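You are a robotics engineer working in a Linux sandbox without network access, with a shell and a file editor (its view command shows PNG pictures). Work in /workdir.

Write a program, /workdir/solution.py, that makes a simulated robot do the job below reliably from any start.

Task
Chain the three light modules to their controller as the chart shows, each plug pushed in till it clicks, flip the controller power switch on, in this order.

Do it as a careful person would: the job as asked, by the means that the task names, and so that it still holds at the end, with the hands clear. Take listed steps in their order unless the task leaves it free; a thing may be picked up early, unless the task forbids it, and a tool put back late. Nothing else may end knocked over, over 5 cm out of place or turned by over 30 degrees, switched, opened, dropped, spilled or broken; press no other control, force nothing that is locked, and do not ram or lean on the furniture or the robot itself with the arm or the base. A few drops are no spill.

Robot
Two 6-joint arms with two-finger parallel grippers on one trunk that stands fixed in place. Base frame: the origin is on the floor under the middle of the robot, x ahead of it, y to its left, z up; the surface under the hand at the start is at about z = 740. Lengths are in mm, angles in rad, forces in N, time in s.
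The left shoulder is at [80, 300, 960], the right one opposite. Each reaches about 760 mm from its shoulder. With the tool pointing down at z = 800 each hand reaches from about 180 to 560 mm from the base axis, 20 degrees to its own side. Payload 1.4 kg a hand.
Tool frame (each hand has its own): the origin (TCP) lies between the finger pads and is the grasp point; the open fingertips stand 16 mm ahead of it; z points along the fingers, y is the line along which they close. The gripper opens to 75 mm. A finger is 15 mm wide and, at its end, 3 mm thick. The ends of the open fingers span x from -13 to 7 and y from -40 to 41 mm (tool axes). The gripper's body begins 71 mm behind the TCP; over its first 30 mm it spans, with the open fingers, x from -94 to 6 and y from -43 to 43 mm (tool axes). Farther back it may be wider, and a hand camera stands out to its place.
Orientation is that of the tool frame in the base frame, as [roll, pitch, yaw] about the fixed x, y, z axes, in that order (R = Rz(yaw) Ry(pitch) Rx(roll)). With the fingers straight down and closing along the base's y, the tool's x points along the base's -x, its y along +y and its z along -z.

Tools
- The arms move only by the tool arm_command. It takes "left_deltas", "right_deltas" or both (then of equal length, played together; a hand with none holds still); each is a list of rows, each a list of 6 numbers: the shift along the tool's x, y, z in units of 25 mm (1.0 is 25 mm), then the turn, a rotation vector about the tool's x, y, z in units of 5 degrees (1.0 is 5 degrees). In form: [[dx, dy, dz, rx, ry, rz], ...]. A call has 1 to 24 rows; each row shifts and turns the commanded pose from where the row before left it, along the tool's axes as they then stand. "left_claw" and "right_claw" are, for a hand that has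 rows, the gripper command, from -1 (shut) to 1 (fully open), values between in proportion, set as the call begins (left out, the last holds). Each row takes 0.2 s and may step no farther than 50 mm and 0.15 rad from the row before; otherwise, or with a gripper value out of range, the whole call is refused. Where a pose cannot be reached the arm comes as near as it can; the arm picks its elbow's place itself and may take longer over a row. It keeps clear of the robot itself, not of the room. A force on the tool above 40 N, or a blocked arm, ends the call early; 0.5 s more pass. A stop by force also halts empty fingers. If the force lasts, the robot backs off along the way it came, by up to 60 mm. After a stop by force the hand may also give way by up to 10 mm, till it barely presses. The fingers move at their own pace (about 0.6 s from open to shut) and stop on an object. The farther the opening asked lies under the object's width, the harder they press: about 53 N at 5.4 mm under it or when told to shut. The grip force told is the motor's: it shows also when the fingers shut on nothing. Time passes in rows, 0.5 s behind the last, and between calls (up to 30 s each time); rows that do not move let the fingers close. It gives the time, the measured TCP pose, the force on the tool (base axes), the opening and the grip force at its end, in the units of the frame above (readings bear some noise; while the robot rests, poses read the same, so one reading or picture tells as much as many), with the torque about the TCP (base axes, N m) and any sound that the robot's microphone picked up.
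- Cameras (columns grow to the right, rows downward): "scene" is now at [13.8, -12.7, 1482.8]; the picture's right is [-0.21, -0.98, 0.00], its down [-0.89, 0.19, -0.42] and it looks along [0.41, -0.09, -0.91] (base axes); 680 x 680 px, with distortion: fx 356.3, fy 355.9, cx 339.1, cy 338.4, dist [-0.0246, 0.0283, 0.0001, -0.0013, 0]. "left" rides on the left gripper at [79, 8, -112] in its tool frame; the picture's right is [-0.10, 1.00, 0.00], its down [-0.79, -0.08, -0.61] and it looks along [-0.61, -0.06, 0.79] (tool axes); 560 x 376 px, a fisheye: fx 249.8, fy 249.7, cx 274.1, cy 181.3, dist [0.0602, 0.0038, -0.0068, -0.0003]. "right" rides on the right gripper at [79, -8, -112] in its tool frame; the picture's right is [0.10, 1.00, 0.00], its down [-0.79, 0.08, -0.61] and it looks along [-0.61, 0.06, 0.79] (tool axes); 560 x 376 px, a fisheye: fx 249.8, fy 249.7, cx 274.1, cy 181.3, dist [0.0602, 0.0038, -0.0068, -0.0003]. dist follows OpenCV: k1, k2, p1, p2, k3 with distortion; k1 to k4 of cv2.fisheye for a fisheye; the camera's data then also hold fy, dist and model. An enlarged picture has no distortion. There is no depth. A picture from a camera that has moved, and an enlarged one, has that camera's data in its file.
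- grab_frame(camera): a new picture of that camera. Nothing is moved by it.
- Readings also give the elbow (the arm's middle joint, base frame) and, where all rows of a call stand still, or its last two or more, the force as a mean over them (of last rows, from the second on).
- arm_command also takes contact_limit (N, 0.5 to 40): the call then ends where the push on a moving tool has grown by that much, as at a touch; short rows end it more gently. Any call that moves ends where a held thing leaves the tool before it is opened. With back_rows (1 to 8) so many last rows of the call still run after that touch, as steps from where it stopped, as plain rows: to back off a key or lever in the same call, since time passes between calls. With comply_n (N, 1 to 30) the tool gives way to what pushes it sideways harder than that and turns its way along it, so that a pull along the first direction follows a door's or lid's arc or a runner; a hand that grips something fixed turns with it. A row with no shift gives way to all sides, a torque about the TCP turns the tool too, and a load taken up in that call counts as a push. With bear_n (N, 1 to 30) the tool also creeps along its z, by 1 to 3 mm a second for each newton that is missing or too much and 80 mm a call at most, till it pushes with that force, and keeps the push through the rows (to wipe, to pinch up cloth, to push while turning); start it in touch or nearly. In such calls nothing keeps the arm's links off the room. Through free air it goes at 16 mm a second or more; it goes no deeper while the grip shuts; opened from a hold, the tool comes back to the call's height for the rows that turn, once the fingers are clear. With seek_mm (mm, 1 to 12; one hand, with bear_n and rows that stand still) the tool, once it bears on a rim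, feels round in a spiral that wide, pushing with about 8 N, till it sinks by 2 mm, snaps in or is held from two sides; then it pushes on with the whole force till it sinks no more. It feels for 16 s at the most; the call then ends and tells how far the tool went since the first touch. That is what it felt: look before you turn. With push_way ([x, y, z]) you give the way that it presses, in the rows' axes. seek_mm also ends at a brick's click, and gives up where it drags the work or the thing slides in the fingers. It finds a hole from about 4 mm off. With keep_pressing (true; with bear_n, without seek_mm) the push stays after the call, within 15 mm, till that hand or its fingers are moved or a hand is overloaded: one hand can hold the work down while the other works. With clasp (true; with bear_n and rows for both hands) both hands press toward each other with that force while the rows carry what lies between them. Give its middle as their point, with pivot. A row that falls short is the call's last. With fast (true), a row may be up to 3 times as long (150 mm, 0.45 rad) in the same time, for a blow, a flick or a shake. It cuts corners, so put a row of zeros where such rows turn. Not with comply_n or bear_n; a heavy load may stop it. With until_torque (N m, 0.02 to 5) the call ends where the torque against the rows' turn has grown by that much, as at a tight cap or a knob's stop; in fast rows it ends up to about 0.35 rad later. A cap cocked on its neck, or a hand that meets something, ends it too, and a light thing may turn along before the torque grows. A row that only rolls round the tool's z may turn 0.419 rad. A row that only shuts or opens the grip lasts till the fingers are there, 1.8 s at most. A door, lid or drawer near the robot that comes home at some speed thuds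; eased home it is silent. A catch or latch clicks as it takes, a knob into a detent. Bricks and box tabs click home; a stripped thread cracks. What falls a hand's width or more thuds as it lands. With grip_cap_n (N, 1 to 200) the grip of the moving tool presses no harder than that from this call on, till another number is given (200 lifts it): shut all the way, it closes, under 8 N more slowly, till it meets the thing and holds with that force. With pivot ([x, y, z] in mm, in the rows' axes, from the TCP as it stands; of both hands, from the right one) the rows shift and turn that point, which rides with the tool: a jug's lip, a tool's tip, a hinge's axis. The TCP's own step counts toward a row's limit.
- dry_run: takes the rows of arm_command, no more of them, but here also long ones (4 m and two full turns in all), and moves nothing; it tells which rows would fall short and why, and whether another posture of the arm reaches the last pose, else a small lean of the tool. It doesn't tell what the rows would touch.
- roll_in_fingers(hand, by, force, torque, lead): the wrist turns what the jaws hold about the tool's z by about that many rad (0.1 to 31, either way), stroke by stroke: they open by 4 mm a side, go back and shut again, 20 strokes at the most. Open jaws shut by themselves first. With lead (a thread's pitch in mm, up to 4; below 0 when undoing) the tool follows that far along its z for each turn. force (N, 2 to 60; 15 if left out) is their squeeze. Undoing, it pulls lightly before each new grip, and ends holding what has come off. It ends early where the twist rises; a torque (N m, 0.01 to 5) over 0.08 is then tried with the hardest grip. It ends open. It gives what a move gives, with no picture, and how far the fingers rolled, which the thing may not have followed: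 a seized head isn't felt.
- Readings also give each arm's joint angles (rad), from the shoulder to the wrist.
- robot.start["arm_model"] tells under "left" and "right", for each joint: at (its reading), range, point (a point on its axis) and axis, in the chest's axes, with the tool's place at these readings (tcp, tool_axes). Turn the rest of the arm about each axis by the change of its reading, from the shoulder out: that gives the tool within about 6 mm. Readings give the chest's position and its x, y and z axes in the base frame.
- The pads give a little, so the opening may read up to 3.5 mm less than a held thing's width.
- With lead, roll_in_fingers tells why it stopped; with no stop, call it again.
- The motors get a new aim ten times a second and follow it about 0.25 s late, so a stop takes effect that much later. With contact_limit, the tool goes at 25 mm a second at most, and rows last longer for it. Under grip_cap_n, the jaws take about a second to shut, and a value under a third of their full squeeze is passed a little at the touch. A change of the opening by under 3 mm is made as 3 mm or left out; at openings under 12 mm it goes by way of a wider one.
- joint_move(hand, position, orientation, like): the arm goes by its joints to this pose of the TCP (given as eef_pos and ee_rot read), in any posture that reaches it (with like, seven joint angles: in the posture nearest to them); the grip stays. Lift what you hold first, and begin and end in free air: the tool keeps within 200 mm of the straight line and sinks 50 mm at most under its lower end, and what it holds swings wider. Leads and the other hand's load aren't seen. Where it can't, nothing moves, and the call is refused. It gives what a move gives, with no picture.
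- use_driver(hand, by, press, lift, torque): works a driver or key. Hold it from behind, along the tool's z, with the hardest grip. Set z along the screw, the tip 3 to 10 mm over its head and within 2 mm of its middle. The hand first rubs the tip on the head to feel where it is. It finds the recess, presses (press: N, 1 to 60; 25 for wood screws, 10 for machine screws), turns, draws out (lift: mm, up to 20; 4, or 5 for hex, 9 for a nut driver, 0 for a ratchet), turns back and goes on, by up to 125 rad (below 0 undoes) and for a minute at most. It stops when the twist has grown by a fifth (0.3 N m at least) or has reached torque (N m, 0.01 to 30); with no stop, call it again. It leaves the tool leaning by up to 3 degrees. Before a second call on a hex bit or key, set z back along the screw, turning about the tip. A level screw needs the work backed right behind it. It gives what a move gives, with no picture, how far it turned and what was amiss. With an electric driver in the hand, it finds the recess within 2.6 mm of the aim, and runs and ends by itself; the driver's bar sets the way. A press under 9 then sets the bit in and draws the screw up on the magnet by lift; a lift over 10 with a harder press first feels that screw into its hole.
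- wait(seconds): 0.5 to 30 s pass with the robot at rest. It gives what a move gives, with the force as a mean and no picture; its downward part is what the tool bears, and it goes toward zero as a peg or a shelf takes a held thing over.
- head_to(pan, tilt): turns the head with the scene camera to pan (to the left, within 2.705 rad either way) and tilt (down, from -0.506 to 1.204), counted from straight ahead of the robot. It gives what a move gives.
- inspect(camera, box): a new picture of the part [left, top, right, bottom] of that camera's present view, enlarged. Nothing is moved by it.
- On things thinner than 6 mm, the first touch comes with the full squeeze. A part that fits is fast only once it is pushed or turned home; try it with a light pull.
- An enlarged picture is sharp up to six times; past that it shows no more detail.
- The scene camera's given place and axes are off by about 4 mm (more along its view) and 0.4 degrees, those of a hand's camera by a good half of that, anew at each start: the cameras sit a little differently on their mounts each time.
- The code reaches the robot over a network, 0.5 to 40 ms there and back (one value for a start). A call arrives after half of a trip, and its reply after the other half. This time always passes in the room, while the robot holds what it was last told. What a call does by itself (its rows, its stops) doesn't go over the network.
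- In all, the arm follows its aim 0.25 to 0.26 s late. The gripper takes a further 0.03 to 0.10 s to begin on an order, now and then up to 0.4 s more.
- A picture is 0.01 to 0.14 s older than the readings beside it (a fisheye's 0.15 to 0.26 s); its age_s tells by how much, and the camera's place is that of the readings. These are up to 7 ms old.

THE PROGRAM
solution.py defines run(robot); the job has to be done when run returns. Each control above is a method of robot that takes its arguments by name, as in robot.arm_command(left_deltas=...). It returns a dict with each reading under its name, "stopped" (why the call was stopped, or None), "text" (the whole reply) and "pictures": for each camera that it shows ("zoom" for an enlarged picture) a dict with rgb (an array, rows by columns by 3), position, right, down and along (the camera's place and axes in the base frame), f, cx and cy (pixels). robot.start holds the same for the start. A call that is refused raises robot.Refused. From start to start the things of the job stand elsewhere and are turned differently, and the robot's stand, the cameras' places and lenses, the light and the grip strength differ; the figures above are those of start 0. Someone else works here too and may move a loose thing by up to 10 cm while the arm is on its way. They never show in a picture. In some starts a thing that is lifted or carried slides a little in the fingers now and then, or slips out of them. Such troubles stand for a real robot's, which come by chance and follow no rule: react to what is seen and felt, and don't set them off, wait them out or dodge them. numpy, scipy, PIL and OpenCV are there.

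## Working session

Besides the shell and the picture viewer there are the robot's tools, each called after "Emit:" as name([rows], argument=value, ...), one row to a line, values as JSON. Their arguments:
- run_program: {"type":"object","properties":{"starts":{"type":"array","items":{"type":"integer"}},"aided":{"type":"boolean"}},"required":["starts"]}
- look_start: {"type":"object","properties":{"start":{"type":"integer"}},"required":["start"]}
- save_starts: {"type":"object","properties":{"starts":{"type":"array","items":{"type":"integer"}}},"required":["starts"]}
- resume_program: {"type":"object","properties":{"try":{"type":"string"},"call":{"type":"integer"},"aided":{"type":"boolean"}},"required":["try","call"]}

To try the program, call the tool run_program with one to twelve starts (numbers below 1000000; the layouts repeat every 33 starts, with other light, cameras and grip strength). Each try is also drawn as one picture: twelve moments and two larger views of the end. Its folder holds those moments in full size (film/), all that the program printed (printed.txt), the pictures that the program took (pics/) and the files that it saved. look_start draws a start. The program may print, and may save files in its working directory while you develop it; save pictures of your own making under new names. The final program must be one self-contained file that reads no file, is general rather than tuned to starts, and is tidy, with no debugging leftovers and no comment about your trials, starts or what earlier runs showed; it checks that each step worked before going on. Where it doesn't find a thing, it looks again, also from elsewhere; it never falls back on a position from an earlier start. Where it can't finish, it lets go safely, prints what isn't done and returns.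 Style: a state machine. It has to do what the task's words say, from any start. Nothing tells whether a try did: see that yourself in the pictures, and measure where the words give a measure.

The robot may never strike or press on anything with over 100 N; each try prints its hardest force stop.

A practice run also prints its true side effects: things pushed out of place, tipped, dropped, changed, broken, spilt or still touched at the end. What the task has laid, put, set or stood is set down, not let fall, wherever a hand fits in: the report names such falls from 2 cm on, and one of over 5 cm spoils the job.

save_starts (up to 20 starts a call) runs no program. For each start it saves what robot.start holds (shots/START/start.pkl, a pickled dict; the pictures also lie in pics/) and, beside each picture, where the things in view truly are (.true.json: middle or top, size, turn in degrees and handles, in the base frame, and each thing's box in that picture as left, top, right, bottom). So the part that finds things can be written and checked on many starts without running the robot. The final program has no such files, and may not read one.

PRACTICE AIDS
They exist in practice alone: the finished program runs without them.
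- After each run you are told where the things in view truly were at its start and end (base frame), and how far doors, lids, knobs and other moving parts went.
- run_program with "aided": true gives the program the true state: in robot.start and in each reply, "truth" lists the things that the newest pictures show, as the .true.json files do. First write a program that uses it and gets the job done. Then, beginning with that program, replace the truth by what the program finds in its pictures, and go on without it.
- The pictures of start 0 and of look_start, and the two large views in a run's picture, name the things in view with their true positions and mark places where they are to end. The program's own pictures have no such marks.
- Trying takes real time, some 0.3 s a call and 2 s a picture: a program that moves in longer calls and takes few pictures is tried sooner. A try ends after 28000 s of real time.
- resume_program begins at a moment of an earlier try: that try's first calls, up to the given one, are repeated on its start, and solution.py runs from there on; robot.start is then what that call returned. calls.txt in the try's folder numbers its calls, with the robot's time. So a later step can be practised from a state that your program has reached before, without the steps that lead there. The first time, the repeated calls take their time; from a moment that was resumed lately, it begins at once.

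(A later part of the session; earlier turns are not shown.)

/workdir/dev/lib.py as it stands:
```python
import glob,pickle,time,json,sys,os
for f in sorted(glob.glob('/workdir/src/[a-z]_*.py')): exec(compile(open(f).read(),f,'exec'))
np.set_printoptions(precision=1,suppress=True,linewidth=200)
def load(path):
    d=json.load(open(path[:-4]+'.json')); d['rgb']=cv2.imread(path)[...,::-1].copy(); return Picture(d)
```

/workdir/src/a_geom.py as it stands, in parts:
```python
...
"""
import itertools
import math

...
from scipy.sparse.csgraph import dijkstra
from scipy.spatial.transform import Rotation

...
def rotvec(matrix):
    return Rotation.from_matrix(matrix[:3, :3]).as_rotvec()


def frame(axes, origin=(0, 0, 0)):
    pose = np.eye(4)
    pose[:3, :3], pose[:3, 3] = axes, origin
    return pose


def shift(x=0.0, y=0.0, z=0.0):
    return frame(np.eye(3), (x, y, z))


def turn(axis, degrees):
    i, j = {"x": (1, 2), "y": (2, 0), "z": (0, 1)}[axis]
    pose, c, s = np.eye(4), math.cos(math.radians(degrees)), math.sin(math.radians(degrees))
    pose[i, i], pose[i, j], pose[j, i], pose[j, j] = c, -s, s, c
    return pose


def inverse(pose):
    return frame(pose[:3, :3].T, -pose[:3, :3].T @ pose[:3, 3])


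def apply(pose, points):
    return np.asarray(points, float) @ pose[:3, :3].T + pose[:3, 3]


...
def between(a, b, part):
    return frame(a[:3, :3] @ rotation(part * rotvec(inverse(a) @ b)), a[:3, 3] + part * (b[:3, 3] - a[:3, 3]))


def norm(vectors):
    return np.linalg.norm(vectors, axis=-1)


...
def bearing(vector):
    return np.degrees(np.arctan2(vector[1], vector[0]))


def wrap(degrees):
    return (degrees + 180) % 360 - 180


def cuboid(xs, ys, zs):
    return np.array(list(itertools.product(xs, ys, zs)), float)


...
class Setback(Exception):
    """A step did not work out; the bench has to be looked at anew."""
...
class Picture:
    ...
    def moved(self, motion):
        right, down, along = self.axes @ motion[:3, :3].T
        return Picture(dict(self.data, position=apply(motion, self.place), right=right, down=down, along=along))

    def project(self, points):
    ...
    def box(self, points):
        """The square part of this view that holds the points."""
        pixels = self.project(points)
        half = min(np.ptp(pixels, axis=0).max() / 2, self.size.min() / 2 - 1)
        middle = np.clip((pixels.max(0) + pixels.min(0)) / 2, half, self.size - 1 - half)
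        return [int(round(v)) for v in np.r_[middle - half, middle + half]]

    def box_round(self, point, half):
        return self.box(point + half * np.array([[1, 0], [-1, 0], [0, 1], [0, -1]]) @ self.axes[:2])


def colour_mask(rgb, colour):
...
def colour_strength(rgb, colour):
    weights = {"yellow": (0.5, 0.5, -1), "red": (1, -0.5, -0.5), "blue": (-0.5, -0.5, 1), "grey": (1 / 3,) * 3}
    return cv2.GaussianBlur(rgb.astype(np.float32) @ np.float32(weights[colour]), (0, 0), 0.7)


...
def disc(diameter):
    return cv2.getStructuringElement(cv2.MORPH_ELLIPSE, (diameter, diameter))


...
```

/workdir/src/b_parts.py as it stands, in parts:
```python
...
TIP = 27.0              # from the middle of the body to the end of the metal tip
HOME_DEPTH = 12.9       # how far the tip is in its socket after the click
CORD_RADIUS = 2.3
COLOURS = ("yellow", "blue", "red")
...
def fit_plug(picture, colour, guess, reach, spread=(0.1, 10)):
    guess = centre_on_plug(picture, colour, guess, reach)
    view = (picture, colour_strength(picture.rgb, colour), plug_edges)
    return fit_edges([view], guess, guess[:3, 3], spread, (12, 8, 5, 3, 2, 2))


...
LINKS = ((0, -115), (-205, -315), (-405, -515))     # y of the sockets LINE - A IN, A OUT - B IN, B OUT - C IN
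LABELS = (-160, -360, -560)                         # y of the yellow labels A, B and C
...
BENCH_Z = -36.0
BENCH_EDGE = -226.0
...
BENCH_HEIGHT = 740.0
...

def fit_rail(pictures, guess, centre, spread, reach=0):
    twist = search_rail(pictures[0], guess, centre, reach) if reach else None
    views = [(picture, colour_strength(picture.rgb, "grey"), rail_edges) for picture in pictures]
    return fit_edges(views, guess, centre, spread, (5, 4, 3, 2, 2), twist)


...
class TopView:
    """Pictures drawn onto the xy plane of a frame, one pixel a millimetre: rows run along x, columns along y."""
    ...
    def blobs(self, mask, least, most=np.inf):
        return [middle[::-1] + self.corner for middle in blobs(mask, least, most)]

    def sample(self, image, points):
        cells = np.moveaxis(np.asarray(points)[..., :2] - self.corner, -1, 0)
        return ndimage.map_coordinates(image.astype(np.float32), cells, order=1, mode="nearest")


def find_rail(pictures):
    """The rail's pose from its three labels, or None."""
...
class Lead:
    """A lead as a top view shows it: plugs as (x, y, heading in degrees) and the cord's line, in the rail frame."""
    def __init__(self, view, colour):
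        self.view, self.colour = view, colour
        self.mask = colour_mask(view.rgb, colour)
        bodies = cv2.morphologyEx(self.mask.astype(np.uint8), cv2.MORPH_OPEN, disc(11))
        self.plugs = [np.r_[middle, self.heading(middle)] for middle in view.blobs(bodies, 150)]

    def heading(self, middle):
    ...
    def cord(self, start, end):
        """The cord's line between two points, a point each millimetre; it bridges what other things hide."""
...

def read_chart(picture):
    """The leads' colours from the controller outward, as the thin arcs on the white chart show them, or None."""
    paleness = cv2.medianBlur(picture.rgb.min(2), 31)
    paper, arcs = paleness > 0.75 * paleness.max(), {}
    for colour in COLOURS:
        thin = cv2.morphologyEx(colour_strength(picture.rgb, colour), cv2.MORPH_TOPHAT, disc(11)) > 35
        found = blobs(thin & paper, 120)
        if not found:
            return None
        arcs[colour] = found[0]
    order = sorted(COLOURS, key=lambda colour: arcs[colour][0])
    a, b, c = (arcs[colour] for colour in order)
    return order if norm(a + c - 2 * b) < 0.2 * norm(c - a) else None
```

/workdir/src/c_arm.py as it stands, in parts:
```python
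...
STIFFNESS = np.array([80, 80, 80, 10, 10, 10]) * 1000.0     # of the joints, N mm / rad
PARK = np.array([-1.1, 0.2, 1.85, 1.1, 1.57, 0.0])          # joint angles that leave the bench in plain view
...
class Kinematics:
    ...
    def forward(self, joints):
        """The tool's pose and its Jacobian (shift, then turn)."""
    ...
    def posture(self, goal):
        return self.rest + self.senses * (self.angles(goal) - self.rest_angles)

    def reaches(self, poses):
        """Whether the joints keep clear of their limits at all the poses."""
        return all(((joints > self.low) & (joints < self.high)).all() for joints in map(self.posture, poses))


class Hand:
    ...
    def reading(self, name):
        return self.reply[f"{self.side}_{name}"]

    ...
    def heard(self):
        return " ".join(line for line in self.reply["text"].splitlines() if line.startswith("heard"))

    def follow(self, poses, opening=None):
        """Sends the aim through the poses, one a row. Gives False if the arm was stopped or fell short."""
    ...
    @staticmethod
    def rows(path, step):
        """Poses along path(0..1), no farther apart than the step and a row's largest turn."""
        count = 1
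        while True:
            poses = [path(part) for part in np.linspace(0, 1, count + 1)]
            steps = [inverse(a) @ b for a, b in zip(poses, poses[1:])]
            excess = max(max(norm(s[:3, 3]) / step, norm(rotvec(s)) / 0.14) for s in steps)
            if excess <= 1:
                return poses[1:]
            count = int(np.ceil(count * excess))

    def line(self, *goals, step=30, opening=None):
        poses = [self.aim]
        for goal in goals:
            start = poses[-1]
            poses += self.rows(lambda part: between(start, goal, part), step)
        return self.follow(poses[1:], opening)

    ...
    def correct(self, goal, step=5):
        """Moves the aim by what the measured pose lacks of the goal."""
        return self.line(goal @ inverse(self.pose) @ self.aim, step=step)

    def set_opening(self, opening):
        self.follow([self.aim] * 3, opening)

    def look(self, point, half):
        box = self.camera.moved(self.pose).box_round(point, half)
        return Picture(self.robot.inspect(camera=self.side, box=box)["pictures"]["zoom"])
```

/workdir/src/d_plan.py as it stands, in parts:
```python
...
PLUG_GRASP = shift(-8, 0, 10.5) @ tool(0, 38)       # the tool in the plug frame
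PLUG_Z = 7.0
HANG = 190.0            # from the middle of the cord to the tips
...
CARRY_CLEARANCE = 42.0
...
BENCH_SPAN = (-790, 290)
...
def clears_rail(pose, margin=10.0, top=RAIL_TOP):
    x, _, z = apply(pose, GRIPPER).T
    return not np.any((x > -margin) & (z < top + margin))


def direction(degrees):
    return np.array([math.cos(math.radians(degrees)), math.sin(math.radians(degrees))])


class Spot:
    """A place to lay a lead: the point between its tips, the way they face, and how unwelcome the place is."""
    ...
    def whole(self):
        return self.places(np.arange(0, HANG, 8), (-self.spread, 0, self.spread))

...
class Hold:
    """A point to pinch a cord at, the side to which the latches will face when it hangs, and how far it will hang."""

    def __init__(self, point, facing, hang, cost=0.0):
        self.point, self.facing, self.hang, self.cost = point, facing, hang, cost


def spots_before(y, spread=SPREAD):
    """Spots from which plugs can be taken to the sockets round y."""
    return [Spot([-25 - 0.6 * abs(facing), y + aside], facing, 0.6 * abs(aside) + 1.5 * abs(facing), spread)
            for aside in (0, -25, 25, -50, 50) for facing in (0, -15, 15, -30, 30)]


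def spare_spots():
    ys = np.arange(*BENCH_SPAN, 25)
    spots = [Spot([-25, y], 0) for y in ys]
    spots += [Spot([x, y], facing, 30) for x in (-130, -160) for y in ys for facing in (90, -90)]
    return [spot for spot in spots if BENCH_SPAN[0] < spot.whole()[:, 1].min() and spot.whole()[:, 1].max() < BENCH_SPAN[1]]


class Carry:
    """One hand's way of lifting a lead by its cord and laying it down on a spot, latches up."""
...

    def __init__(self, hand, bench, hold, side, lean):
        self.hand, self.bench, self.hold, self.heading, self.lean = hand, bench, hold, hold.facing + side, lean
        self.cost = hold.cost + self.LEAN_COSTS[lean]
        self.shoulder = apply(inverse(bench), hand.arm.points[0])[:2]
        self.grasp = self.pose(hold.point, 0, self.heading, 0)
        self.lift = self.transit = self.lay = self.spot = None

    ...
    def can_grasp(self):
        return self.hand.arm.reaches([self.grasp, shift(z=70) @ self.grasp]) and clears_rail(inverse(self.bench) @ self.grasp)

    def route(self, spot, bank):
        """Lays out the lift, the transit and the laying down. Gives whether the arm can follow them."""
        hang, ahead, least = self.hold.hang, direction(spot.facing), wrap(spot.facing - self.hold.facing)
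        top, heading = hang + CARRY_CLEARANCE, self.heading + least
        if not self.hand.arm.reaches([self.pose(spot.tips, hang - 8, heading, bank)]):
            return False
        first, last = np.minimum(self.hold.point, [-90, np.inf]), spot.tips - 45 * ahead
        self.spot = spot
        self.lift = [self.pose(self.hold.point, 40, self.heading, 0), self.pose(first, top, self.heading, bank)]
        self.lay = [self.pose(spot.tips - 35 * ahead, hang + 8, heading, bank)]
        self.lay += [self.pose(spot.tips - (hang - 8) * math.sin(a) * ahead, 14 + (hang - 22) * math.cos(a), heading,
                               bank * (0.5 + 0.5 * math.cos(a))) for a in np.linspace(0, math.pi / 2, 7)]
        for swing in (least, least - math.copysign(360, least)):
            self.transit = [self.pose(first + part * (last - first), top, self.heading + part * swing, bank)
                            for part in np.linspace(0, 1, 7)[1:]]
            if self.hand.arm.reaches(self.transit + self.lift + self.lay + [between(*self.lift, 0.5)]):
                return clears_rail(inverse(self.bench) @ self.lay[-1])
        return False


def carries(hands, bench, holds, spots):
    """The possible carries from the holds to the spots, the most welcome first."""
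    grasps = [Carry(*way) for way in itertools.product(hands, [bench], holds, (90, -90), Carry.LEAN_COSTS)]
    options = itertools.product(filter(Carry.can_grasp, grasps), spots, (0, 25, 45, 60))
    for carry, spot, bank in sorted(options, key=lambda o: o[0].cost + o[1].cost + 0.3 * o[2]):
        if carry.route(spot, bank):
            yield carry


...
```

View /workdir/v/m.png

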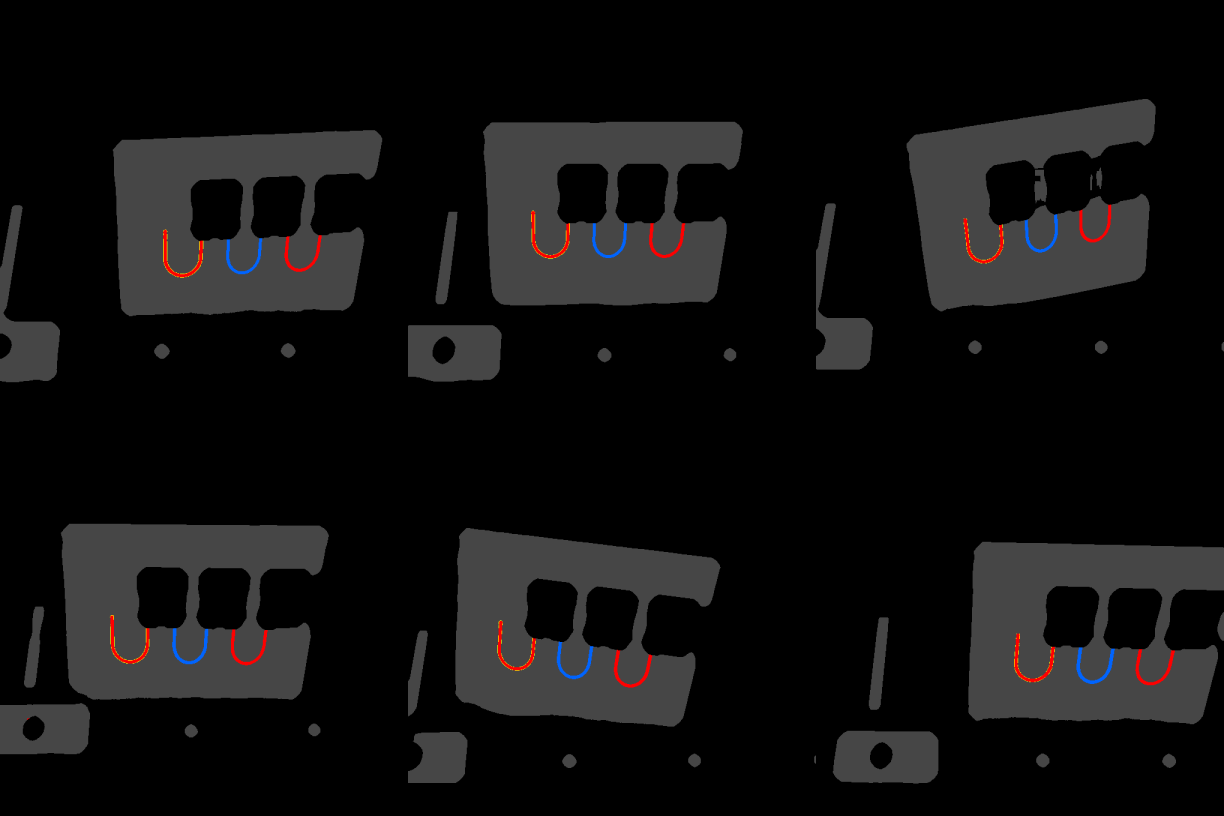

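```bash
cd /workdir && python3 - <<'E'
import re
s=open('src/b_parts.py').read()
i=s.index('def read_chart')
s=s[:i]+'''def read_chart(picture):
    """The leads' colours from the controller outward, as the thin arcs on the white chart show them, or None."""
    paleness = cv2.medianBlur(picture.rgb.min(2), 31)
    thin = np.array([cv2.morphologyEx(colour_strength(picture.rgb, colour), cv2.MORPH_TOPHAT, disc(11)) for colour in COLOURS])
    drawn = (paleness > 0.75 * paleness.max()) & (thin.max(0) > 35)
    arcs = [blobs(drawn & (thin.argmax(0) == i), 120) for i in range(len(COLOURS))]
    if not all(arcs):
        return None
    order = np.argsort([found[0][0] for found in arcs])
    a, b, c = (arcs[i][0] for i in order)
    return [COLOURS[i] for i in order] if norm(a + c - 2 * b) < 0.2 * norm(c - a) else None


def find_cord(picture, colour, line, plane, reach):
    """The shift in the plane, by up to reach, that lays the line best on the cord, and the share that then lies on it."""
    low, high = np.floor(line.min(0)) - reach - 5, np.ceil(line.max(0)) + reach + 5
    view = TopView([picture], plane, *zip(low, high))
    mask = colour_mask(view.rgb, colour)
    moves = cuboid(*[np.arange(-reach, reach + 1)] * 2, [0])[:, :2]
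    score = view.sample(cv2.GaussianBlur(mask.astype(np.float32), (0, 0), 2), line + moves[:, None]).mean(1)
    move = moves[(score * (1 - 0.15 * (norm(moves) / reach) ** 2)).argmax()]
    return move, view.sample(mask, line + move).mean()


'''
s=s.replace('''        self.mask = colour_mask(view.rgb, colour)
        bodies = cv2.morphologyEx(self.mask.astype(np.uint8), cv2.MORPH_OPEN, disc(11))
        self.plugs = [np.r_[middle, self.heading(middle)] for middle in view.blobs(bodies, 150)]
''','''        patches, _ = ndimage.label(colour_mask(view.rgb, colour), np.ones((3, 3)))
        self.mask = (patches > 0) & (np.bincount(patches.ravel())[patches] > 40)
        self.points = np.argwhere(self.mask)[::5] + view.corner
        bodies = cv2.morphologyEx(self.mask.astype(np.uint8), cv2.MORPH_OPEN, disc(11))
        self.plugs = [np.r_[middle, self.heading(middle)] for middle in view.blobs(bodies, 150)]
''')
open('src/b_parts.py','w').write(s)
s=open('src/a_geom.py').read()
s=s.replace('import itertools\n','import enum\nimport itertools\n').replace('from scipy.spatial.transform','from scipy.spatial.distance import cdist\nfrom scipy.spatial.transform')
open('src/a_geom.py','w').write(s)

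s=open('src/d_plan.py').read()
i=s.index('def carries(')
s=s[:i]+'''class Link:
    """A lead and the two sockets that it is to join."""

    def __init__(self, colour, sockets):
        self.colour, self.sockets, self.open = colour, sockets, list(sockets)
        self.spots = spots_before(np.mean(sockets))
        self.zone = Spot([0, np.mean(sockets)], 0, spread=(sockets[0] - sockets[1]) / 2).whole()


class Pick:
    """A plug to be taken from the bench to a socket."""

    def __init__(self, hand, link, plug, socket):
        self.hand, self.link, self.plug, self.socket = hand, link, plug, socket


def gap(points, others):
    return cdist(points, others).min() if len(others) else np.inf


class Planner:
    """Chooses the next thing to do from one look at the bench."""

    NO_WAY = 400.0

    def __init__(self, hands, bench, links, pictures):
        self.hands, self.bench, self.links = hands, bench, links
        view = TopView(pictures, bench @ shift(z=PLUG_Z), (-270, 0), (BENCH_SPAN[0] - 60, BENCH_SPAN[1] + 60))
        self.leads = {link: Lead(view, link.colour) for link in links}
        self.loose = [link for link in links if len(link.open) == 2]

    def others(self, link, among):
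        return np.vstack([np.empty((0, 2))] + [self.leads[other].points for other in among if other is not link])

    def plugs(self, link):
        """The link's plugs that lie on the bench, from left to right."""
        return sorted((plug for plug in self.leads[link].plugs if plug[0] < -15), key=lambda plug: -plug[1])

    def pick(self, link, plug, socket):
        x, y, heading = plug
        pose = shift(x, y, PLUG_Z) @ turn("z", heading) @ shift(3)
        fingers = apply(pose, cuboid((-10, 0, 10), (-18, -12, 12, 18), [0]))[:, :2]
        if abs(heading) > 70 or abs(y - socket) > 130 or not clears_rail(pose @ PLUG_GRASP, 5) \\
                or gap(fingers, self.others(link, self.links)) < 4:
            return None
        stations = [pose, shift(z=90) @ pose] + [shift(depth - TIP, socket, -BENCH_Z) for depth in (-35, HOME_DEPTH)]
        for hand in sorted(self.hands, key=lambda hand: norm(hand.arm.points[0] - apply(self.bench, [0, socket, 0]))):
            if hand.arm.reaches([self.bench @ station @ PLUG_GRASP for station in stations]):
                return Pick(hand, link, self.bench @ pose, socket)
        return None

    def next_pick(self):
        for link in sorted(self.links, key=lambda link: len(link.open)):
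            plugs = self.plugs(link)
            if link.open and len(plugs) == len(link.open) \\
                    and (link not in self.loose or gap(link.zone, self.others(link, self.loose)) > 10):
                picks = [self.pick(link, plug, socket) for plug, socket in zip(plugs, link.open)]
                if all(picks):
                    return max(picks, key=lambda pick: pick.plug[0, 3])
        return None

    def holds(self, link):
        lead, others, holds = self.leads[link], self.others(link, self.links), []
        if len(lead.plugs) != 2:
            return holds
        line = lead.cord(*lead.plugs)
        headings = np.unwrap(bearing(ndimage.gaussian_filter1d(line, 6, axis=0, order=1, mode="nearest").T), period=360)
        inward = math.copysign(90, headings[-20] - headings[20])
        for aside in range(-60, 61, 15):
            i = len(line) // 2 + aside
            if 50 < i < len(line) - 50 and lead.view.sample(lead.mask, line[i - 8:i + 9]).min() > 0.5:
                fingers = apply(shift(*line[i]) @ turn("z", headings[i]), cuboid((-8, 0, 8), (-15, -7, 7, 15), [0]))[:, :2]
                room, overhang = gap(fingers, others), max(0, BENCH_EDGE + 10 - line[i, 0])
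                if room > 4 and overhang < 25:
                    cost = 1.5 * abs(aside) + 4 * max(0, 18 - room) + 4 * overhang
                    holds.append(Hold(line[i], headings[i] + inward, HANG + abs(aside), cost, line[i - 50:i + 50]))
        return holds

    def free(self, link, spots):
        others = self.others(link, self.links)
        return [spot for spot in spots if gap(spot.whole(), others) > 12 and gap(spot.plugs(), others) > 25]

    def grasps(self, link, holds):
        ways = itertools.product(self.hands, [self.bench], [link], holds, (90, -90), Carry.LEAN_COSTS)
        return [carry for carry in itertools.starmap(Carry, ways) if carry.can_grasp()]

    @staticmethod
    def carry(grasps, spots):
        """The most welcome carry from one of the grasps to one of the spots, or None."""
        options = sorted(itertools.product(grasps, spots, (0, 25, 45, 60)), key=lambda option: Carry.price(*option))
        return next(filter(None, itertools.starmap(Carry.routed, options)), None)

    def next_carry(self):
        """Brings a lead before its sockets; failing that, out of another's way or nearer to them."""
        grasps = {link: self.grasps(link, self.holds(link)) for link in self.loose}
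        direct = [self.carry(grasps[link], self.free(link, link.spots)) for link in self.loose
                  if gap(link.zone, self.others(link, self.loose)) > 10]
        if any(direct):
            return min(filter(None, direct), key=lambda carry: carry.cost)
        detours = [detour for link in self.loose for detour in self.detours(link, grasps[link])]
        return min(detours, key=lambda detour: detour[0], default=(0, None))[1]

    def detours(self, link, grasps):
        def price(carry):
            return carry.cost if carry else self.NO_WAY

        hindered = [other for other in self.loose if other is not link and gap(other.zone, self.leads[link].points) < 30]
        freed = any(gap(other.zone, self.others(link, set(self.loose) - {other})) > 10 for other in hindered)
        expected = gap(link.zone, self.others(link, self.loose)) > 10
        saved = price(self.carry(grasps, link.spots))
        for spot in self.free(link, spare_spots()) if hindered or expected else []:
            first = self.carry(grasps, [spot]) if expected or all(
                gap(other.zone, spot.whole()) > 35 for other in self.loose if other is not link) else None
            if first:
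                second = self.carry(self.grasps(link, [spot.hold()]), link.spots)
                yield first.cost + price(second) - saved + (0 if freed or expected and second else self.NO_WAY), first


'''
s=s.replace('''    def __init__(self, point, facing, hang, cost=0.0):
        self.point, self.facing, self.hang, self.cost = point, facing, hang, cost
''','''    def __init__(self, point, facing, hang, cost=0.0, line=None):
        self.point, self.facing, self.hang, self.cost, self.line = point, facing, hang, cost, line
''')
s=s.replace('''    def __init__(self, hand, bench, hold, side, lean):
        self.hand, self.bench, self.hold, self.heading, self.lean = hand, bench, hold, hold.facing + side, lean
''','''    def __init__(self, hand, bench, link, hold, side, lean):
        self.hand, self.bench, self.link, self.hold = hand, bench, link, hold
        self.heading, self.lean = hold.facing + side, lean
''')
i=s.index('    def route(self'); j=s.index('class Link')
s=s[:i]+'''    def price(self, spot, bank):
        return self.cost + spot.cost + 0.3 * bank

    def routed(self, spot, bank):
        """A copy with the lift, the transit and the laying down laid out; None if the arm cannot follow them."""
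        hang, ahead, least = self.hold.hang, direction(spot.facing), wrap(spot.facing - self.hold.facing)
        top, heading = hang + CARRY_CLEARANCE, self.heading + least
        if not self.hand.arm.reaches([self.pose(spot.tips, hang - 8, heading, bank)]):
            return None
        first, last = np.minimum(self.hold.point, [-90, np.inf]), spot.tips - 45 * ahead
        carry = copy.copy(self)
        carry.cost = self.price(spot, bank)
        carry.spot, carry.bank = spot, bank  #DBG
        carry.lift = [self.pose(self.hold.point, 40, self.heading, 0), self.pose(first, top, self.heading, bank)]
        carry.lay = [self.pose(spot.tips - 35 * ahead, hang + 8, heading, bank)]
        carry.lay += [self.pose(spot.tips - (hang - 8) * math.sin(a) * ahead, 14 + (hang - 22) * math.cos(a), heading,
                                bank * (0.5 + 0.5 * math.cos(a))) for a in np.linspace(0, math.pi / 2, 7)]
        for swing in (least, least - math.copysign(360, least)):
            carry.transit = [self.pose(first + part * (last - first), top, self.heading + part * swing, bank)
                             for part in np.linspace(0, 1, 7)[1:]]
            if self.hand.arm.reaches(carry.transit + carry.lift + carry.lay + [between(*carry.lift, 0.5)]):
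                return carry if clears_rail(inverse(self.bench) @ carry.lay[-1]) else None
        return None


'''+s[j:]
s=s.replace("self.lift = self.transit = self.lay = self.spot = None","self.lift = self.transit = self.lay = None")
s=s.replace('''    ys = np.arange(*BENCH_SPAN, 25)
    spots = [Spot([-25, y], 0) for y in ys]
    spots += [Spot([x, y], facing, 30) for x in (-130, -160) for y in ys for facing in (90, -90)]
''','''    ys = np.arange(*BENCH_SPAN, 35)
    spots = [Spot([-25, y], 0) for y in ys] + [Spot([-135, y], facing, 15) for y in ys for facing in (90, -90)]
''')
open('src/d_plan.py','w').write(s)
s=open('src/a_geom.py').read()
s=s.replace('import enum\n','import copy\nimport enum\n')
open('src/a_geom.py','w').write(s)
E
cat > src/e_job.py <<'E'
# ---------------------------------------------------------------- the job

VIEWPOINTS = ((0.0, 1.05), (-0.3, 1.0), (0.3, 1.0))     # pan and tilt of the head
PUSHES = (18, 25, 32, 38)
PLUG_OPENING = 34.0
CORD_OPENING = 24.0
MOST_SETBACKS = 12
MOST_CARRIES = 14


class State(enum.Enum):
    ORIENT = enum.auto()
    SURVEY = enum.auto()
    PINCH = enum.auto()
    CARRY = enum.auto()
    PICK = enum.auto()
    ALIGN = enum.auto()
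    PUSH = enum.auto()
    RELEASE = enum.auto()
    SWITCH = enum.auto()
    RECOVER = enum.auto()
    FINISH = enum.auto()


def require(condition, trouble):
    if not condition:
        raise Setback(trouble)


def d6(T): return np.r_[T[:3, 3], np.degrees(rotvec(T))]  #DBG
np.set_printoptions(precision=1, suppress=True, linewidth=200)  #DBG


class Job:
    """Each state is the method of its name; it returns the next state."""

    def __init__(self, robot):
        self.robot = robot
        self.hands = [Hand(robot, side) for side in ("left", "right")]
        self.viewpoints = itertools.cycle(VIEWPOINTS)
        self.scene = self.rail = self.bench = None
        self.links = []
        self.plan = self.hand = None    # the carry or pick under way, and its hand
        self.held = None                # the plug in the tool frame
        self.socket = None              # the socket's mouth, as the hand's camera sees it
        self.switched_on = False
        self.setbacks = self.carries = 0

    def say(self, *a):  #DBG
        h = self.hand  #DBG
        print('  ', *a, '' if h is None else '| #%d t%.0f op%.1f lag%s %s %s' % (self.robot.calls, h.reply['clock'], h.reading('opening'), h.pose[:3, 3] - h.aim[:3, 3], h.reply['stopped'] or '', h.heard()))  #DBG

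    def work(self):
        state = State.ORIENT
        while state:
            try:
                print(state.name, self.robot.calls)  #DBG
                state = getattr(self, state.name.lower())()
            except (Setback, self.robot.Refused) as trouble:
                print(f"{state.name.lower()}: {trouble}")
                self.setbacks += 1
                state = None if state is State.FINISH else State.FINISH if state is State.RECOVER else State.RECOVER

    def park(self):
        for hand in self.hands:
            if not hand.parked:
                hand.swing(PARK)
                hand.parked = True

    def zoom(self, points):
        return Picture(self.robot.inspect(camera="scene", box=self.scene.box(points))["pictures"]["zoom"])

    def bench_pictures(self):
        return [self.zoom(cuboid((260, 640), (y - 210, y + 210), [BENCH_HEIGHT])) for y in (300, -80, -460)]

    def orient(self):
        self.park()
        pan, tilt = next(self.viewpoints)
        self.robot.head_to(pan=pan, tilt=tilt)
        self.scene = Picture(self.robot.grab_frame(camera="scene")["pictures"]["scene"])
        rail = find_rail(self.bench_pictures())
        require(rail is not None, "the modules are not in view")
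        self.rail, self.bench = rail, rail @ shift(z=BENCH_Z)
        if not self.links:
            colours = read_chart(self.zoom(apply(self.bench, cuboid((200, 350), (-560, -20), (0, 260)))))
            require(colours, "the chart cannot be read")
            self.links = [Link(colour, sockets) for colour, sockets in zip(colours, LINKS)]
        return State.SURVEY

    def survey(self):
        if not any(link.open for link in self.links):
            return State.SWITCH
        self.park()
        planner = Planner(self.hands, self.bench, self.links, self.bench_pictures())
        TOPS.append(planner.leads[self.links[0]].view.rgb[::-1, ::-1].copy()); cv2.putText(TOPS[-1], str(self.robot.calls), (5, 30), 0, 1, (0, 0, 0), 2); cv2.imwrite('top.png', np.vstack(TOPS)[..., ::-1])  #DBG
        print('  ', [(l.colour[0], np.round(planner.plugs(l)).astype(int).tolist()) for l in self.links if l.open])  #DBG
        self.plan = planner.next_pick() or (planner.next_carry() if self.carries < MOST_CARRIES else None)
        require(self.plan, "no lead can be taken as they lie")
        self.hand = self.plan.hand
        return State.PICK if isinstance(self.plan, Pick) else State.PINCH

    def pinch(self):
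        hand, carry = self.hand, self.plan
        hold, colour = carry.hold, carry.link.colour
        print('  ', colour, hand.side, 'at', hold.point, 'facing %d hang %d lean %d bank %d cost %d ->' % (wrap(hold.facing), hold.hang, carry.lean, carry.bank, carry.cost), carry.spot.tips, carry.spot.facing)  #DBG
        hand.swing(hand.arm.posture(shift(z=110) @ carry.grasp), opening=CORD_OPENING)
        require(hand.line(shift(z=40) @ carry.grasp), "the hand did not get above the cord")
        plane = self.bench @ shift(z=CORD_RADIUS)
        move, share = find_cord(hand.look(apply(plane, [*hold.point, 0]), 70), colour, hold.line, plane, 25)
        self.say('cord', move, round(share, 2))  #DBG
        require(share > 0.5, "the cord is not where it was")
        across = direction(hold.facing)
        grasp = frame(np.eye(3), plane[:3, :2] @ across * (move @ across)) @ carry.grasp
        hand.correct(shift(z=15) @ grasp, step=10)
        hand.correct(shift(z=-12) @ grasp, step=8)
        self.say('down', d6(inverse(self.bench) @ hand.pose)[:3])  #DBG
        hand.set_opening(0)
        self.say('shut')  #DBG
        hand.look(hand.pose[:3, 3], 40)  #DBG
        return State.CARRY

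    def holds_cord(self):
        hand = self.hand
        tips = apply(hand.pose, [0, 0, 14])
        picture = hand.look(tips, 30)
        width = 2 * CORD_RADIUS * picture.focal[0] / norm(tips - picture.place)
        thick = cv2.morphologyEx(colour_mask(picture.rgb, self.plan.link.colour).astype(np.uint8), cv2.MORPH_OPEN, disc(int(0.75 * width)))
        return gap(picture.project([tips]), np.argwhere(thick)[:, ::-1]) < 3 * width

    def carry(self):
        hand, carry = self.hand, self.plan
        self.carries += 1
        require(hand.line(*carry.lift, step=15), "the lift was stopped")
        self.say('up')  #DBG
        require(self.holds_cord(), "the cord is not between the fingers")
        self.zoom(hand.pose[:3, 3] + cuboid((-130, 130), (-130, 130), (-230, 0)))  #DBG
        require(hand.line(*carry.transit, step=20), "the carry was stopped")
        self.zoom(hand.pose[:3, 3] + cuboid((-130, 130), (-130, 130), (-230, 0)))  #DBG
        require(hand.line(*carry.lay, step=14), "the laying down was stopped")
        self.say('laid')  #DBG
        hand.set_opening(CORD_OPENING)
        hand.line(shift(z=100) @ hand.aim)
        return State.SURVEY

    def pick(self):
        hand, colour, plug = self.hand, self.plan.link.colour, self.plan.plug
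        print('  ', colour, hand.side, 'to', self.plan.socket)  #DBG
        hand.swing(hand.arm.posture(shift(z=100) @ plug @ PLUG_GRASP), opening=PLUG_OPENING)
        for height, reach in ((50, 25), (15, 12)):
            require(hand.line(shift(z=height) @ plug @ PLUG_GRASP, step=15), "the hand did not get above the plug")
            plug, share = fit_plug(hand.look(plug[:3, 3], 20 + reach), colour, plug, reach)
            self.say('plug', d6(inverse(self.plan.plug) @ plug), round(share, 2))  #DBG
            require(share > 0.45, "the plug is not where it was")
        for _ in range(4):
            hand.correct(shift(z=-1) @ plug @ PLUG_GRASP)
            plug, share = fit_plug(hand.look(plug[:3, 3], 35), colour, plug, 10)
            miss = apply(inverse(plug), hand.pose[:3, 3]) - PLUG_GRASP[:3, 3]
            self.say('miss', miss, round(share, 2))  #DBG
            if (abs(miss) < (2.5, 4, 3)).all():
                break
        hand.set_opening(0)
        require(12 < hand.reading("opening") < 18, "the fingers did not close on the plug's sides")
        self.held = inverse(hand.pose) @ plug
        self.held[1, 3] = 0
        return State.ALIGN

    def see_plug(self):
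        hand = self.hand
        require(hand.reading("opening") > 10, "the plug slipped out of the fingers")
        picture = hand.look(apply(hand.pose @ self.held, [8, 0, 0]), 35)
        plug, share = fit_plug(picture, self.plan.link.colour, hand.pose @ self.held, 8, (0.1, 5))
        self.shares = [round(share, 2)]  #DBG
        require(share > 0.35, "the plug is not seen in the fingers")
        self.held = inverse(hand.pose) @ plug
        return picture

    def see_tip(self, reach):
        """The plug's tip in the socket's frame."""
        hand, y = self.hand, self.plan.socket
        close = self.see_plug()
        label = min(LABELS, key=lambda label: abs(label - y))
        span = apply(self.socket, cuboid([0], (min(-30, label - y - 65), max(30, label - y + 65)), (-20, 30)))
        wide = hand.look_at(span)
        rail, share = fit_rail([wide, close], self.socket @ shift(y=-y), self.socket[:3, 3], (0.06, 10), reach)
        require(share > 0.25, "the socket is not in view")
        self.socket = rail @ shift(y=y)
        tip = inverse(self.socket) @ hand.pose @ self.held @ shift(TIP)
        self.say('tip', d6(tip), self.shares, round(share, 2), 'H', d6(inverse(self.held) @ frame(PLUG_GRASP[:3, :3].T)))  #DBG
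        return tip

    def tool_at(self, depth):
        """The tool's pose with the plug in line with the socket and its tip that deep in it."""
        return self.socket @ shift(depth - TIP) @ inverse(self.held)

    def align(self):
        hand = self.hand
        self.socket = self.rail @ shift(y=self.plan.socket)
        back = max(0, apply(inverse(self.socket) @ hand.pose @ self.held, [TIP, 0, 0])[0] + 30)
        lifted = frame(np.eye(3), self.rail[:3, :3] @ [-back, 0, 20]) @ hand.aim
        require(hand.line(lifted, shift(z=5) @ self.tool_at(-32), step=10), "the plug did not get before its socket")
        tip = self.see_tip(25)
        for _ in range(14):
            depth, off = tip[0, 3], abs(tip[1:3, 3]).max()
            askew = np.degrees(norm(rotvec(tip)))
            if depth > 0.8 and off < 2:
                return State.PUSH
            goal = min(3 if off < 2 and askew < 4 else -2.5 - 0.8 * off - 0.3 * askew, depth + 9)
            hand.correct(self.tool_at(max(goal, -20)), step=3)
            tip = self.see_tip(8)
        raise Setback("the plug did not find its socket")

    def push(self):
        hand = self.hand
        for force in PUSHES:
            hand.press(self.tool_at(9), apply(self.socket, [0, 0, 0]), self.socket[:3, 0], force)
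            clicked = "snap" in hand.heard() or "click" in hand.heard()
            self.say('push', force)  #DBG
            tip = self.see_tip(8)
            if clicked and tip[0, 3] > HOME_DEPTH - 4:
                self.plan.link.open.remove(self.plan.socket)
                return State.RELEASE
            if tip[0, 3] < 1.5:
                return State.ALIGN
        raise Setback("the plug does not click")

    def release(self):
        hand = self.hand
        hand.line(hand.pose, step=5)
        hand.set_opening(PLUG_OPENING)
        back = hand.aim @ shift(z=-45)
        hand.line(back, shift(z=60) @ back, step=15)
        self.held = None
        return State.SURVEY

    def switch(self):
        self.park()  #DBG
        self.bench_pictures()  #DBG
        return State.FINISH

    def recover(self):
        return State.FINISH

    def finish(self):
        for link in self.links:
            if link.open:
                print(f"Not done: {len(link.open)} of the {link.colour} lead's plugs.")
        if not self.switched_on:
            print("Not done: the controller is not switched on.")
        return None


TOPS = []  #DBG
class Counter:  #DBG
    def __init__(s, r): s.r, s.calls, s.start, s.Refused = r, 0, r.start, r.Refused  #DBG
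    def __getattr__(s, n):  #DBG
        def f(**k):  #DBG
            s.calls += 1  #DBG
            return getattr(s.r, n)(**k)  #DBG
        return f  #DBG
def run(robot):
    robot = Counter(robot)  #DBG
    Job(robot).work()
    print(' ' * 3000)  #DBG
E
python3 - <<'E'
s=open('/workdir/src/c_arm.py').read()
i=s.index('    def look(self')
s=s[:i]+'''    def press(self, pose, point, way, force):
        """From a pose, presses at a point along a way, with a force that rises and falls again. The soft joints
        are led ahead by what that force bends them, so that the tool keeps its attitude."""
        offset = self.pose @ inverse(self.arm.forward(self.joints)[0])
        joints = self.arm.inverse(inverse(offset) @ pose, self.joints)
        lead = self.arm.forward(joints)[1].T @ np.r_[way, np.cross(point - pose[:3, 3], way)] * force / STIFFNESS
        path = lambda part: offset @ self.arm.forward(joints + part * lead)[0]
        rise = self.rows(path, 45, least=5)
        return self.follow(self.rows(lambda part: between(self.aim, pose, part), 45) + rise + rise[-1:] * 4 + rise[-2::-1] + [pose])

    def look(self, point, half):
        return self.inspect(self.camera.moved(self.pose).box_round(point, half))

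    def look_at(self, points):
        return self.inspect(self.camera.moved(self.pose).box(points))

    def inspect(self, box):
        self.reply = self.robot.inspect(camera=self.side, box=box)
        return Picture(self.reply["pictures"]["zoom"])


'''
s=s.replace('''    def rows(path, step):
        """Poses along path(0..1), no farther apart than the step and a row's largest turn."""
        count = 1
''','''    def rows(path, step, least=1):
        """Poses along path(0..1), no farther apart than the step and a row's largest turn."""
        count = least
''')
s=s.replace("        return self.follow(poses[1:], opening)","        return self.follow(poses[1:] + poses[-1:], opening)")
open('/workdir/src/c_arm.py','w').write(s)
E
cat > mk <<'E'
#!/bin/bash
# ./mk = with debug lines; ./mk final = without
cd /workdir
if [ "$1" = final ]; then cat src/*.py | grep -v '#DBG$' | cat -s > /tmp/s.py; python3 dev/tidy.py /tmp/s.py > solution.py; else cat src/*.py > solution.py; fi
python3 -c "import ast;ast.parse(open('solution.py').read())" && wc -l solution.py
E
chmod +x mk; ./mk
cat > dev/o5.py <<'E'
exec(open('dev/lib.py').read())
class Rb: pass
rb=Rb(); rb.start=pickle.load(open('shots/14/start.pkl','rb'))
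H=[Hand(rb,s) for s in ('left','right')]
for d in sorted(glob.glob('runs/015_*')):
    P=[load(d+'/pics/00%d_zoom.png'%i) for i in (6,7,8)]; t0=time.time()
    rail=find_rail(P); cols=read_chart(load(d+'/pics/009_zoom.png')); L=[Link(c,s) for c,s in zip(cols,LINKS)]
    pl=Planner(H,rail@shift(z=BENCH_Z),L,P); c=pl.next_pick() or pl.next_carry()
    print(d,rail[:3,3],[[int(v) for v in pl.leads[l].points.mean(0)] for l in L],c and (c.link.colour,c.hand.side,c.hold.point,c.hold.hang,c.lean,c.bank,int(c.cost),c.spot.tips,c.spot.facing),round(time.time()-t0,1))
E
python3 dev/o5.py
```

```text
1102 solution.py
runs/015_start0 [504.9 159.4 775.8] [[-130, -252], [-110, -549], [-148, -78]] ('yellow', 'right', array([-138.5, -349. ]), 190.0, 12, 25, 7, array([ -25., -720.]), 0) 2.1
runs/015_start13 [502.  105.1 768.4] [[-151, -215], [-142, -383], [-89, -79]] ('red', 'right', array([ -77.3, -136.8]), 190.0, 24, 0, 20, array([ -25., -685.]), 0) 2.5
runs/015_start19 [505.5 163.2 779.6] [[-94, -300], [-73, -536], [-135, 40]] ('red', 'right', array([-176.9,  -50.2]), 190.0, 12, 25, 7, array([ -25., -685.]), 0) 1.6
runs/015_start21 [556.4 109.7 780.5] [[-72, -271], [-152, -406], [-99, -65]] ('yellow', 'right', array([ -85.9, -369. ]), 190.0, 12, 25, 27, array([ -25., -650.]), 0) 2.1
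runs/015_start26 [503.9 158.5 768.7] [[-126, -185], [-94, -488], [-86, -54]] ('yellow', 'left', array([-155.7, -279.1]), 190.0, 12, 45, 13, array([-25.,  85.]), 0) 1.8
runs/015_start30 [505.1  57.7 773.8] [[-106, -220], [-103, -549], [-90, 116]] ('yellow', 'right', array([ -84.1, -310.4]), 190.0, 24, 25, 72, array([-43. , -57.5]), 30) 0.9
```

Emit:
run_program(starts=[0,19,30], aided=true)

```text
start 0: the program crashed; ended at 15 s after 14 calls; force stops 0; side effects: none; picture: runs/017_start0/film.png
truly, at the start (base frame, mm): yellow patch lead middle [371.0, -136.0, 743.0]; yellow plug middle [326.0, -40.0, 747.0], turned -3.0 degrees; yellow plug middle [426.0, -45.0, 747.0], turned -3.0 degrees; blue patch lead middle [409.0, -346.0, 743.0]; blue plug middle [426.0, -451.0, 747.0], turned 161.0 degrees; blue plug middle [331.0, -418.0, 747.0], turned 161.0 degrees; red patch lead middle [336.0, 43.0, 743.0]; red plug middle [335.0, 149.0, 747.0], turned -27.0 degrees; red plug middle [423.0, 103.0, 747.0], turned -27.0 degrees; controller power switch middle [555.0, 220.0, 819.0], turned to -7.0 degrees (shut -7.0, open 7.0); wiring chart middle [758.0, -177.0, 873.0], turned -87.0 degrees
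truly, at the end (base frame, mm): yellow patch lead middle [371.0, -136.0, 743.0]; yellow plug middle [326.0, -40.0, 747.0], turned -3.0 degrees; yellow plug middle [426.0, -45.0, 747.0], turned -3.0 degrees; blue patch lead middle [409.0, -346.0, 743.0]; blue plug middle [426.0, -451.0, 747.0], turned 161.0 degrees; blue plug middle [331.0, -418.0, 747.0], turned 161.0 degrees; red patch lead middle [336.0, 43.0, 743.0]; red plug middle [335.0, 149.0, 747.0], turned -27.0 degrees; red plug middle [423.0, 103.0, 747.0], turned -27.0 degrees; controller power switch middle [555.0, 220.0, 819.0], turned to -7.0 degrees (shut -7.0, open 7.0); wiring chart middle [758.0, -177.0, 873.0], turned -87.0 degrees
truly, parts that move: controller power switch turns from -7 (shut) to 7 (open) degrees: -7 at the start, -7 to -7 on the way, -7 at the end
ORIENT 0
SURVEY 8
   [('y', [[-178, -203, 84], [-79, -209, 86]]), ('b', [[-173, -574, -108], [-78, -607, -108]]), ('r', [[-171, -14, 62], [-83, -60, 62]])]
PINCH 11
   yellow right at [-138.6 -349. ] facing 86 hang 190 lean 12 bank 25 cost 7 -> [ -25. -720.] 0
Traceback (most recent call last):
  File "solution.py", line 1101, in run
    Job(robot).work()
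    ~~~~~~~~~~~~~~~^^
  File "solution.py", line 897, in work
    state = getattr(self, state.name.lower())()
  File "solution.py", line 949, in pinch
    self.say('cord', move, round(share, 2))  #DBG
    ~~~~~~~~^^^^^^^^^^^^^^^^^^^^^^^^^^^^^^^
  File "solution.py", line 890, in say
    print('  ', *a, '' if h is None else '| #%d t%.0f op%.1f lag%s %s %s' % (self.robot.calls, h.reply['clock'], h.reading('opening'), h.pose[:3, 3] - h.aim[:3, 3], h.reply['stopped'] or '', h.heard()))  #DBG
                                                                                               ~~~~~~~^^^^^^^^^
KeyError: 'clock'

start 19: the program crashed; ended at 18 s after 15 calls; force stops 0; side effects: none; picture: runs/017_start19/film.png
truly, at the start (base frame, mm): yellow patch lead middle [400.0, -184.0, 743.0]; yellow plug middle [372.0, -81.0, 747.0], turned -13.0 degrees; yellow plug middle [470.0, -104.0, 747.0], turned -13.0 degrees; blue patch lead middle [444.0, -332.0, 743.0]; blue plug middle [465.0, -436.0, 747.0], turned 163.0 degrees; blue plug middle [369.0, -407.0, 747.0], turned 163.0 degrees; red patch lead middle [352.0, 158.0, 743.0]; red plug middle [342.0, 263.0, 747.0], turned -22.0 degrees; red plug middle [434.0, 225.0, 747.0], turned -22.0 degrees; controller power switch middle [555.0, 220.0, 819.0], turned to -7.0 degrees (shut -7.0, open 7.0); wiring chart middle [804.0, -148.0, 873.0], turned -75.0 degrees
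truly, at the end (base frame, mm): yellow patch lead middle [400.0, -184.0, 743.0]; yellow plug middle [372.0, -81.0, 747.0], turned -13.0 degrees; yellow plug middle [470.0, -104.0, 747.0], turned -13.0 degrees; blue patch lead middle [444.0, -332.0, 743.0]; blue plug middle [465.0, -436.0, 747.0], turned 163.0 degrees; blue plug middle [369.0, -407.0, 747.0], turned 163.0 degrees; red patch lead middle [352.0, 158.0, 743.0]; red plug middle [342.0, 263.0, 747.0], turned -22.0 degrees; red plug middle [434.0, 225.0, 747.0], turned -22.0 degrees; controller power switch middle [555.0, 220.0, 819.0], turned to -7.0 degrees (shut -7.0, open 7.0)
truly, parts that move: controller power switch turns from -7 (shut) to 7 (open) degrees: -7 at the start, -7 to -7 on the way, -7 at the end
ORIENT 0
SURVEY 8
   [('y', [[-133, -245, 76], [-36, -267, 76]]), ('b', [[-135, -564, -106], [-39, -592, -106]]), ('r', [[-164, 101, 66], [-71, 63, 66]])]
PINCH 11
   red right at [-176.5  -50.3] facing 65 hang 190 lean 12 bank 25 cost 7 -> [ -25. -685.] 0
Traceback (most recent call last):
  File "solution.py", line 1101, in run
    Job(robot).work()
    ~~~~~~~~~~~~~~~^^
  File "solution.py", line 897, in work
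    state = getattr(self, state.name.lower())()
  File "solution.py", line 949, in pinch
    self.say('cord', move, round(share, 2))  #DBG
    ~~~~~~~~^^^^^^^^^^^^^^^^^^^^^^^^^^^^^^^
  File "solution.py", line 890, in say
    print('  ', *a, '' if h is None else '| #%d t%.0f op%.1f lag%s %s %s' % (self.robot.calls, h.reply['clock'], h.reading('opening'), h.pose[:3, 3] - h.aim[:3, 3], h.reply['stopped'] or '', h.heard()))  #DBG
                                                                                               ~~~~~~~^^^^^^^^^
KeyError: 'clock'

start 30: the program crashed; ended at 14 s after 14 calls; force stops 0; side effects: none; picture: runs/017_start30/film.png
truly, at the start (base frame, mm): yellow patch lead middle [408.0, -200.0, 743.0]; yellow plug middle [334.0, -123.0, 747.0], turned 16.0 degrees; yellow plug middle [430.0, -96.0, 747.0], turned 16.0 degrees; blue patch lead middle [424.0, -447.0, 743.0]; blue plug middle [425.0, -553.0, 747.0], turned 152.0 degrees; blue plug middle [336.0, -506.0, 747.0], turned 152.0 degrees; red patch lead middle [405.0, 133.0, 743.0]; red plug middle [375.0, 234.0, 747.0], turned -11.0 degrees; red plug middle [473.0, 215.0, 747.0], turned -11.0 degrees; controller power switch middle [555.0, 120.0, 819.0], turned to -7.0 degrees (shut -7.0, open 7.0)
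truly, at the end (base frame, mm): yellow patch lead middle [408.0, -200.0, 743.0]; yellow plug middle [334.0, -123.0, 747.0], turned 16.0 degrees; yellow plug middle [430.0, -96.0, 747.0], turned 16.0 degrees; blue patch lead middle [424.0, -447.0, 743.0]; blue plug middle [425.0, -553.0, 747.0], turned 152.0 degrees; blue plug middle [336.0, -506.0, 747.0], turned 152.0 degrees; red patch lead middle [405.0, 133.0, 743.0]; red plug middle [375.0, 234.0, 747.0], turned -11.0 degrees; red plug middle [473.0, 215.0, 747.0], turned -11.0 degrees; controller power switch middle [555.0, 120.0, 819.0], turned to -7.0 degrees (shut -7.0, open 7.0); wiring chart middle [762.0, -237.0, 873.0], turned -92.0 degrees
truly, parts that move: controller power switch turns from -7 (shut) to 7 (open) degrees: -7 at the start, -7 to -7 on the way, -7 at the end
ORIENT 0
SURVEY 8
   [('y', [[-73, -160, 104], [-169, -187, 104]]), ('b', [[-167, -564, -116], [-78, -610, -116]]), ('r', [[-130, 172, 78], [-32, 151, 78]])]
PINCH 11
   yellow right at [ -84.8 -310.6] facing 101 hang 190 lean 24 bank 25 cost 72 -> [-43.  -57.5] 30
Traceback (most recent call last):
  File "solution.py", line 1101, in run
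    Job(robot).work()
    ~~~~~~~~~~~~~~~^^
  File "solution.py", line 897, in work
    state = getattr(self, state.name.lower())()
  File "solution.py", line 949, in pinch
    self.say('cord', move, round(share, 2))  #DBG
    ~~~~~~~~^^^^^^^^^^^^^^^^^^^^^^^^^^^^^^^
  File "solution.py", line 890, in say
    print('  ', *a, '' if h is None else '| #%d t%.0f op%.1f lag%s %s %s' % (self.robot.calls, h.reply['clock'], h.reading('opening'), h.pose[:3, 3] - h.aim[:3, 3], h.reply['stopped'] or '', h.heard()))  #DBG
                                                                                               ~~~~~~~^^^^^^^^^
KeyError: 'clock'
```

```bash
cd /workdir && python3 - <<'E'
s=open('src/c_arm.py').read()
s=s.replace('''        self.reply = self.robot.inspect(camera=self.side, box=box)
        return Picture(self.reply["pictures"]["zoom"])
''','''        return Picture(self.robot.inspect(camera=self.side, box=box)["pictures"]["zoom"])
''')
open('src/c_arm.py','w').write(s)
s=open('src/e_job.py').read()
s=s.replace('''    Job(robot).work()
''','''    try: Job(robot).work()  #DBG
    except Exception: import traceback; print('CRASH', traceback.format_exc())  #DBG
    return print(' ' * 3000)  #DBG
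    Job(robot).work()
''').replace("    print(' ' * 3000)  #DBG\n","") 
open('src/e_job.py','w').write(s)
E
tail -8 src/e_job.py; ./mk
```

```text
            return getattr(s.r, n)(**k)  #DBG
        return f  #DBG
def run(robot):
    robot = Counter(robot)  #DBG
    try: Job(robot).work()  #DBG
    except Exception: import traceback; print('CRASH', traceback.format_exc())  #DBG
    return print(' ' * 3000)  #DBG
    Job(robot).work()
1103 solution.py
```

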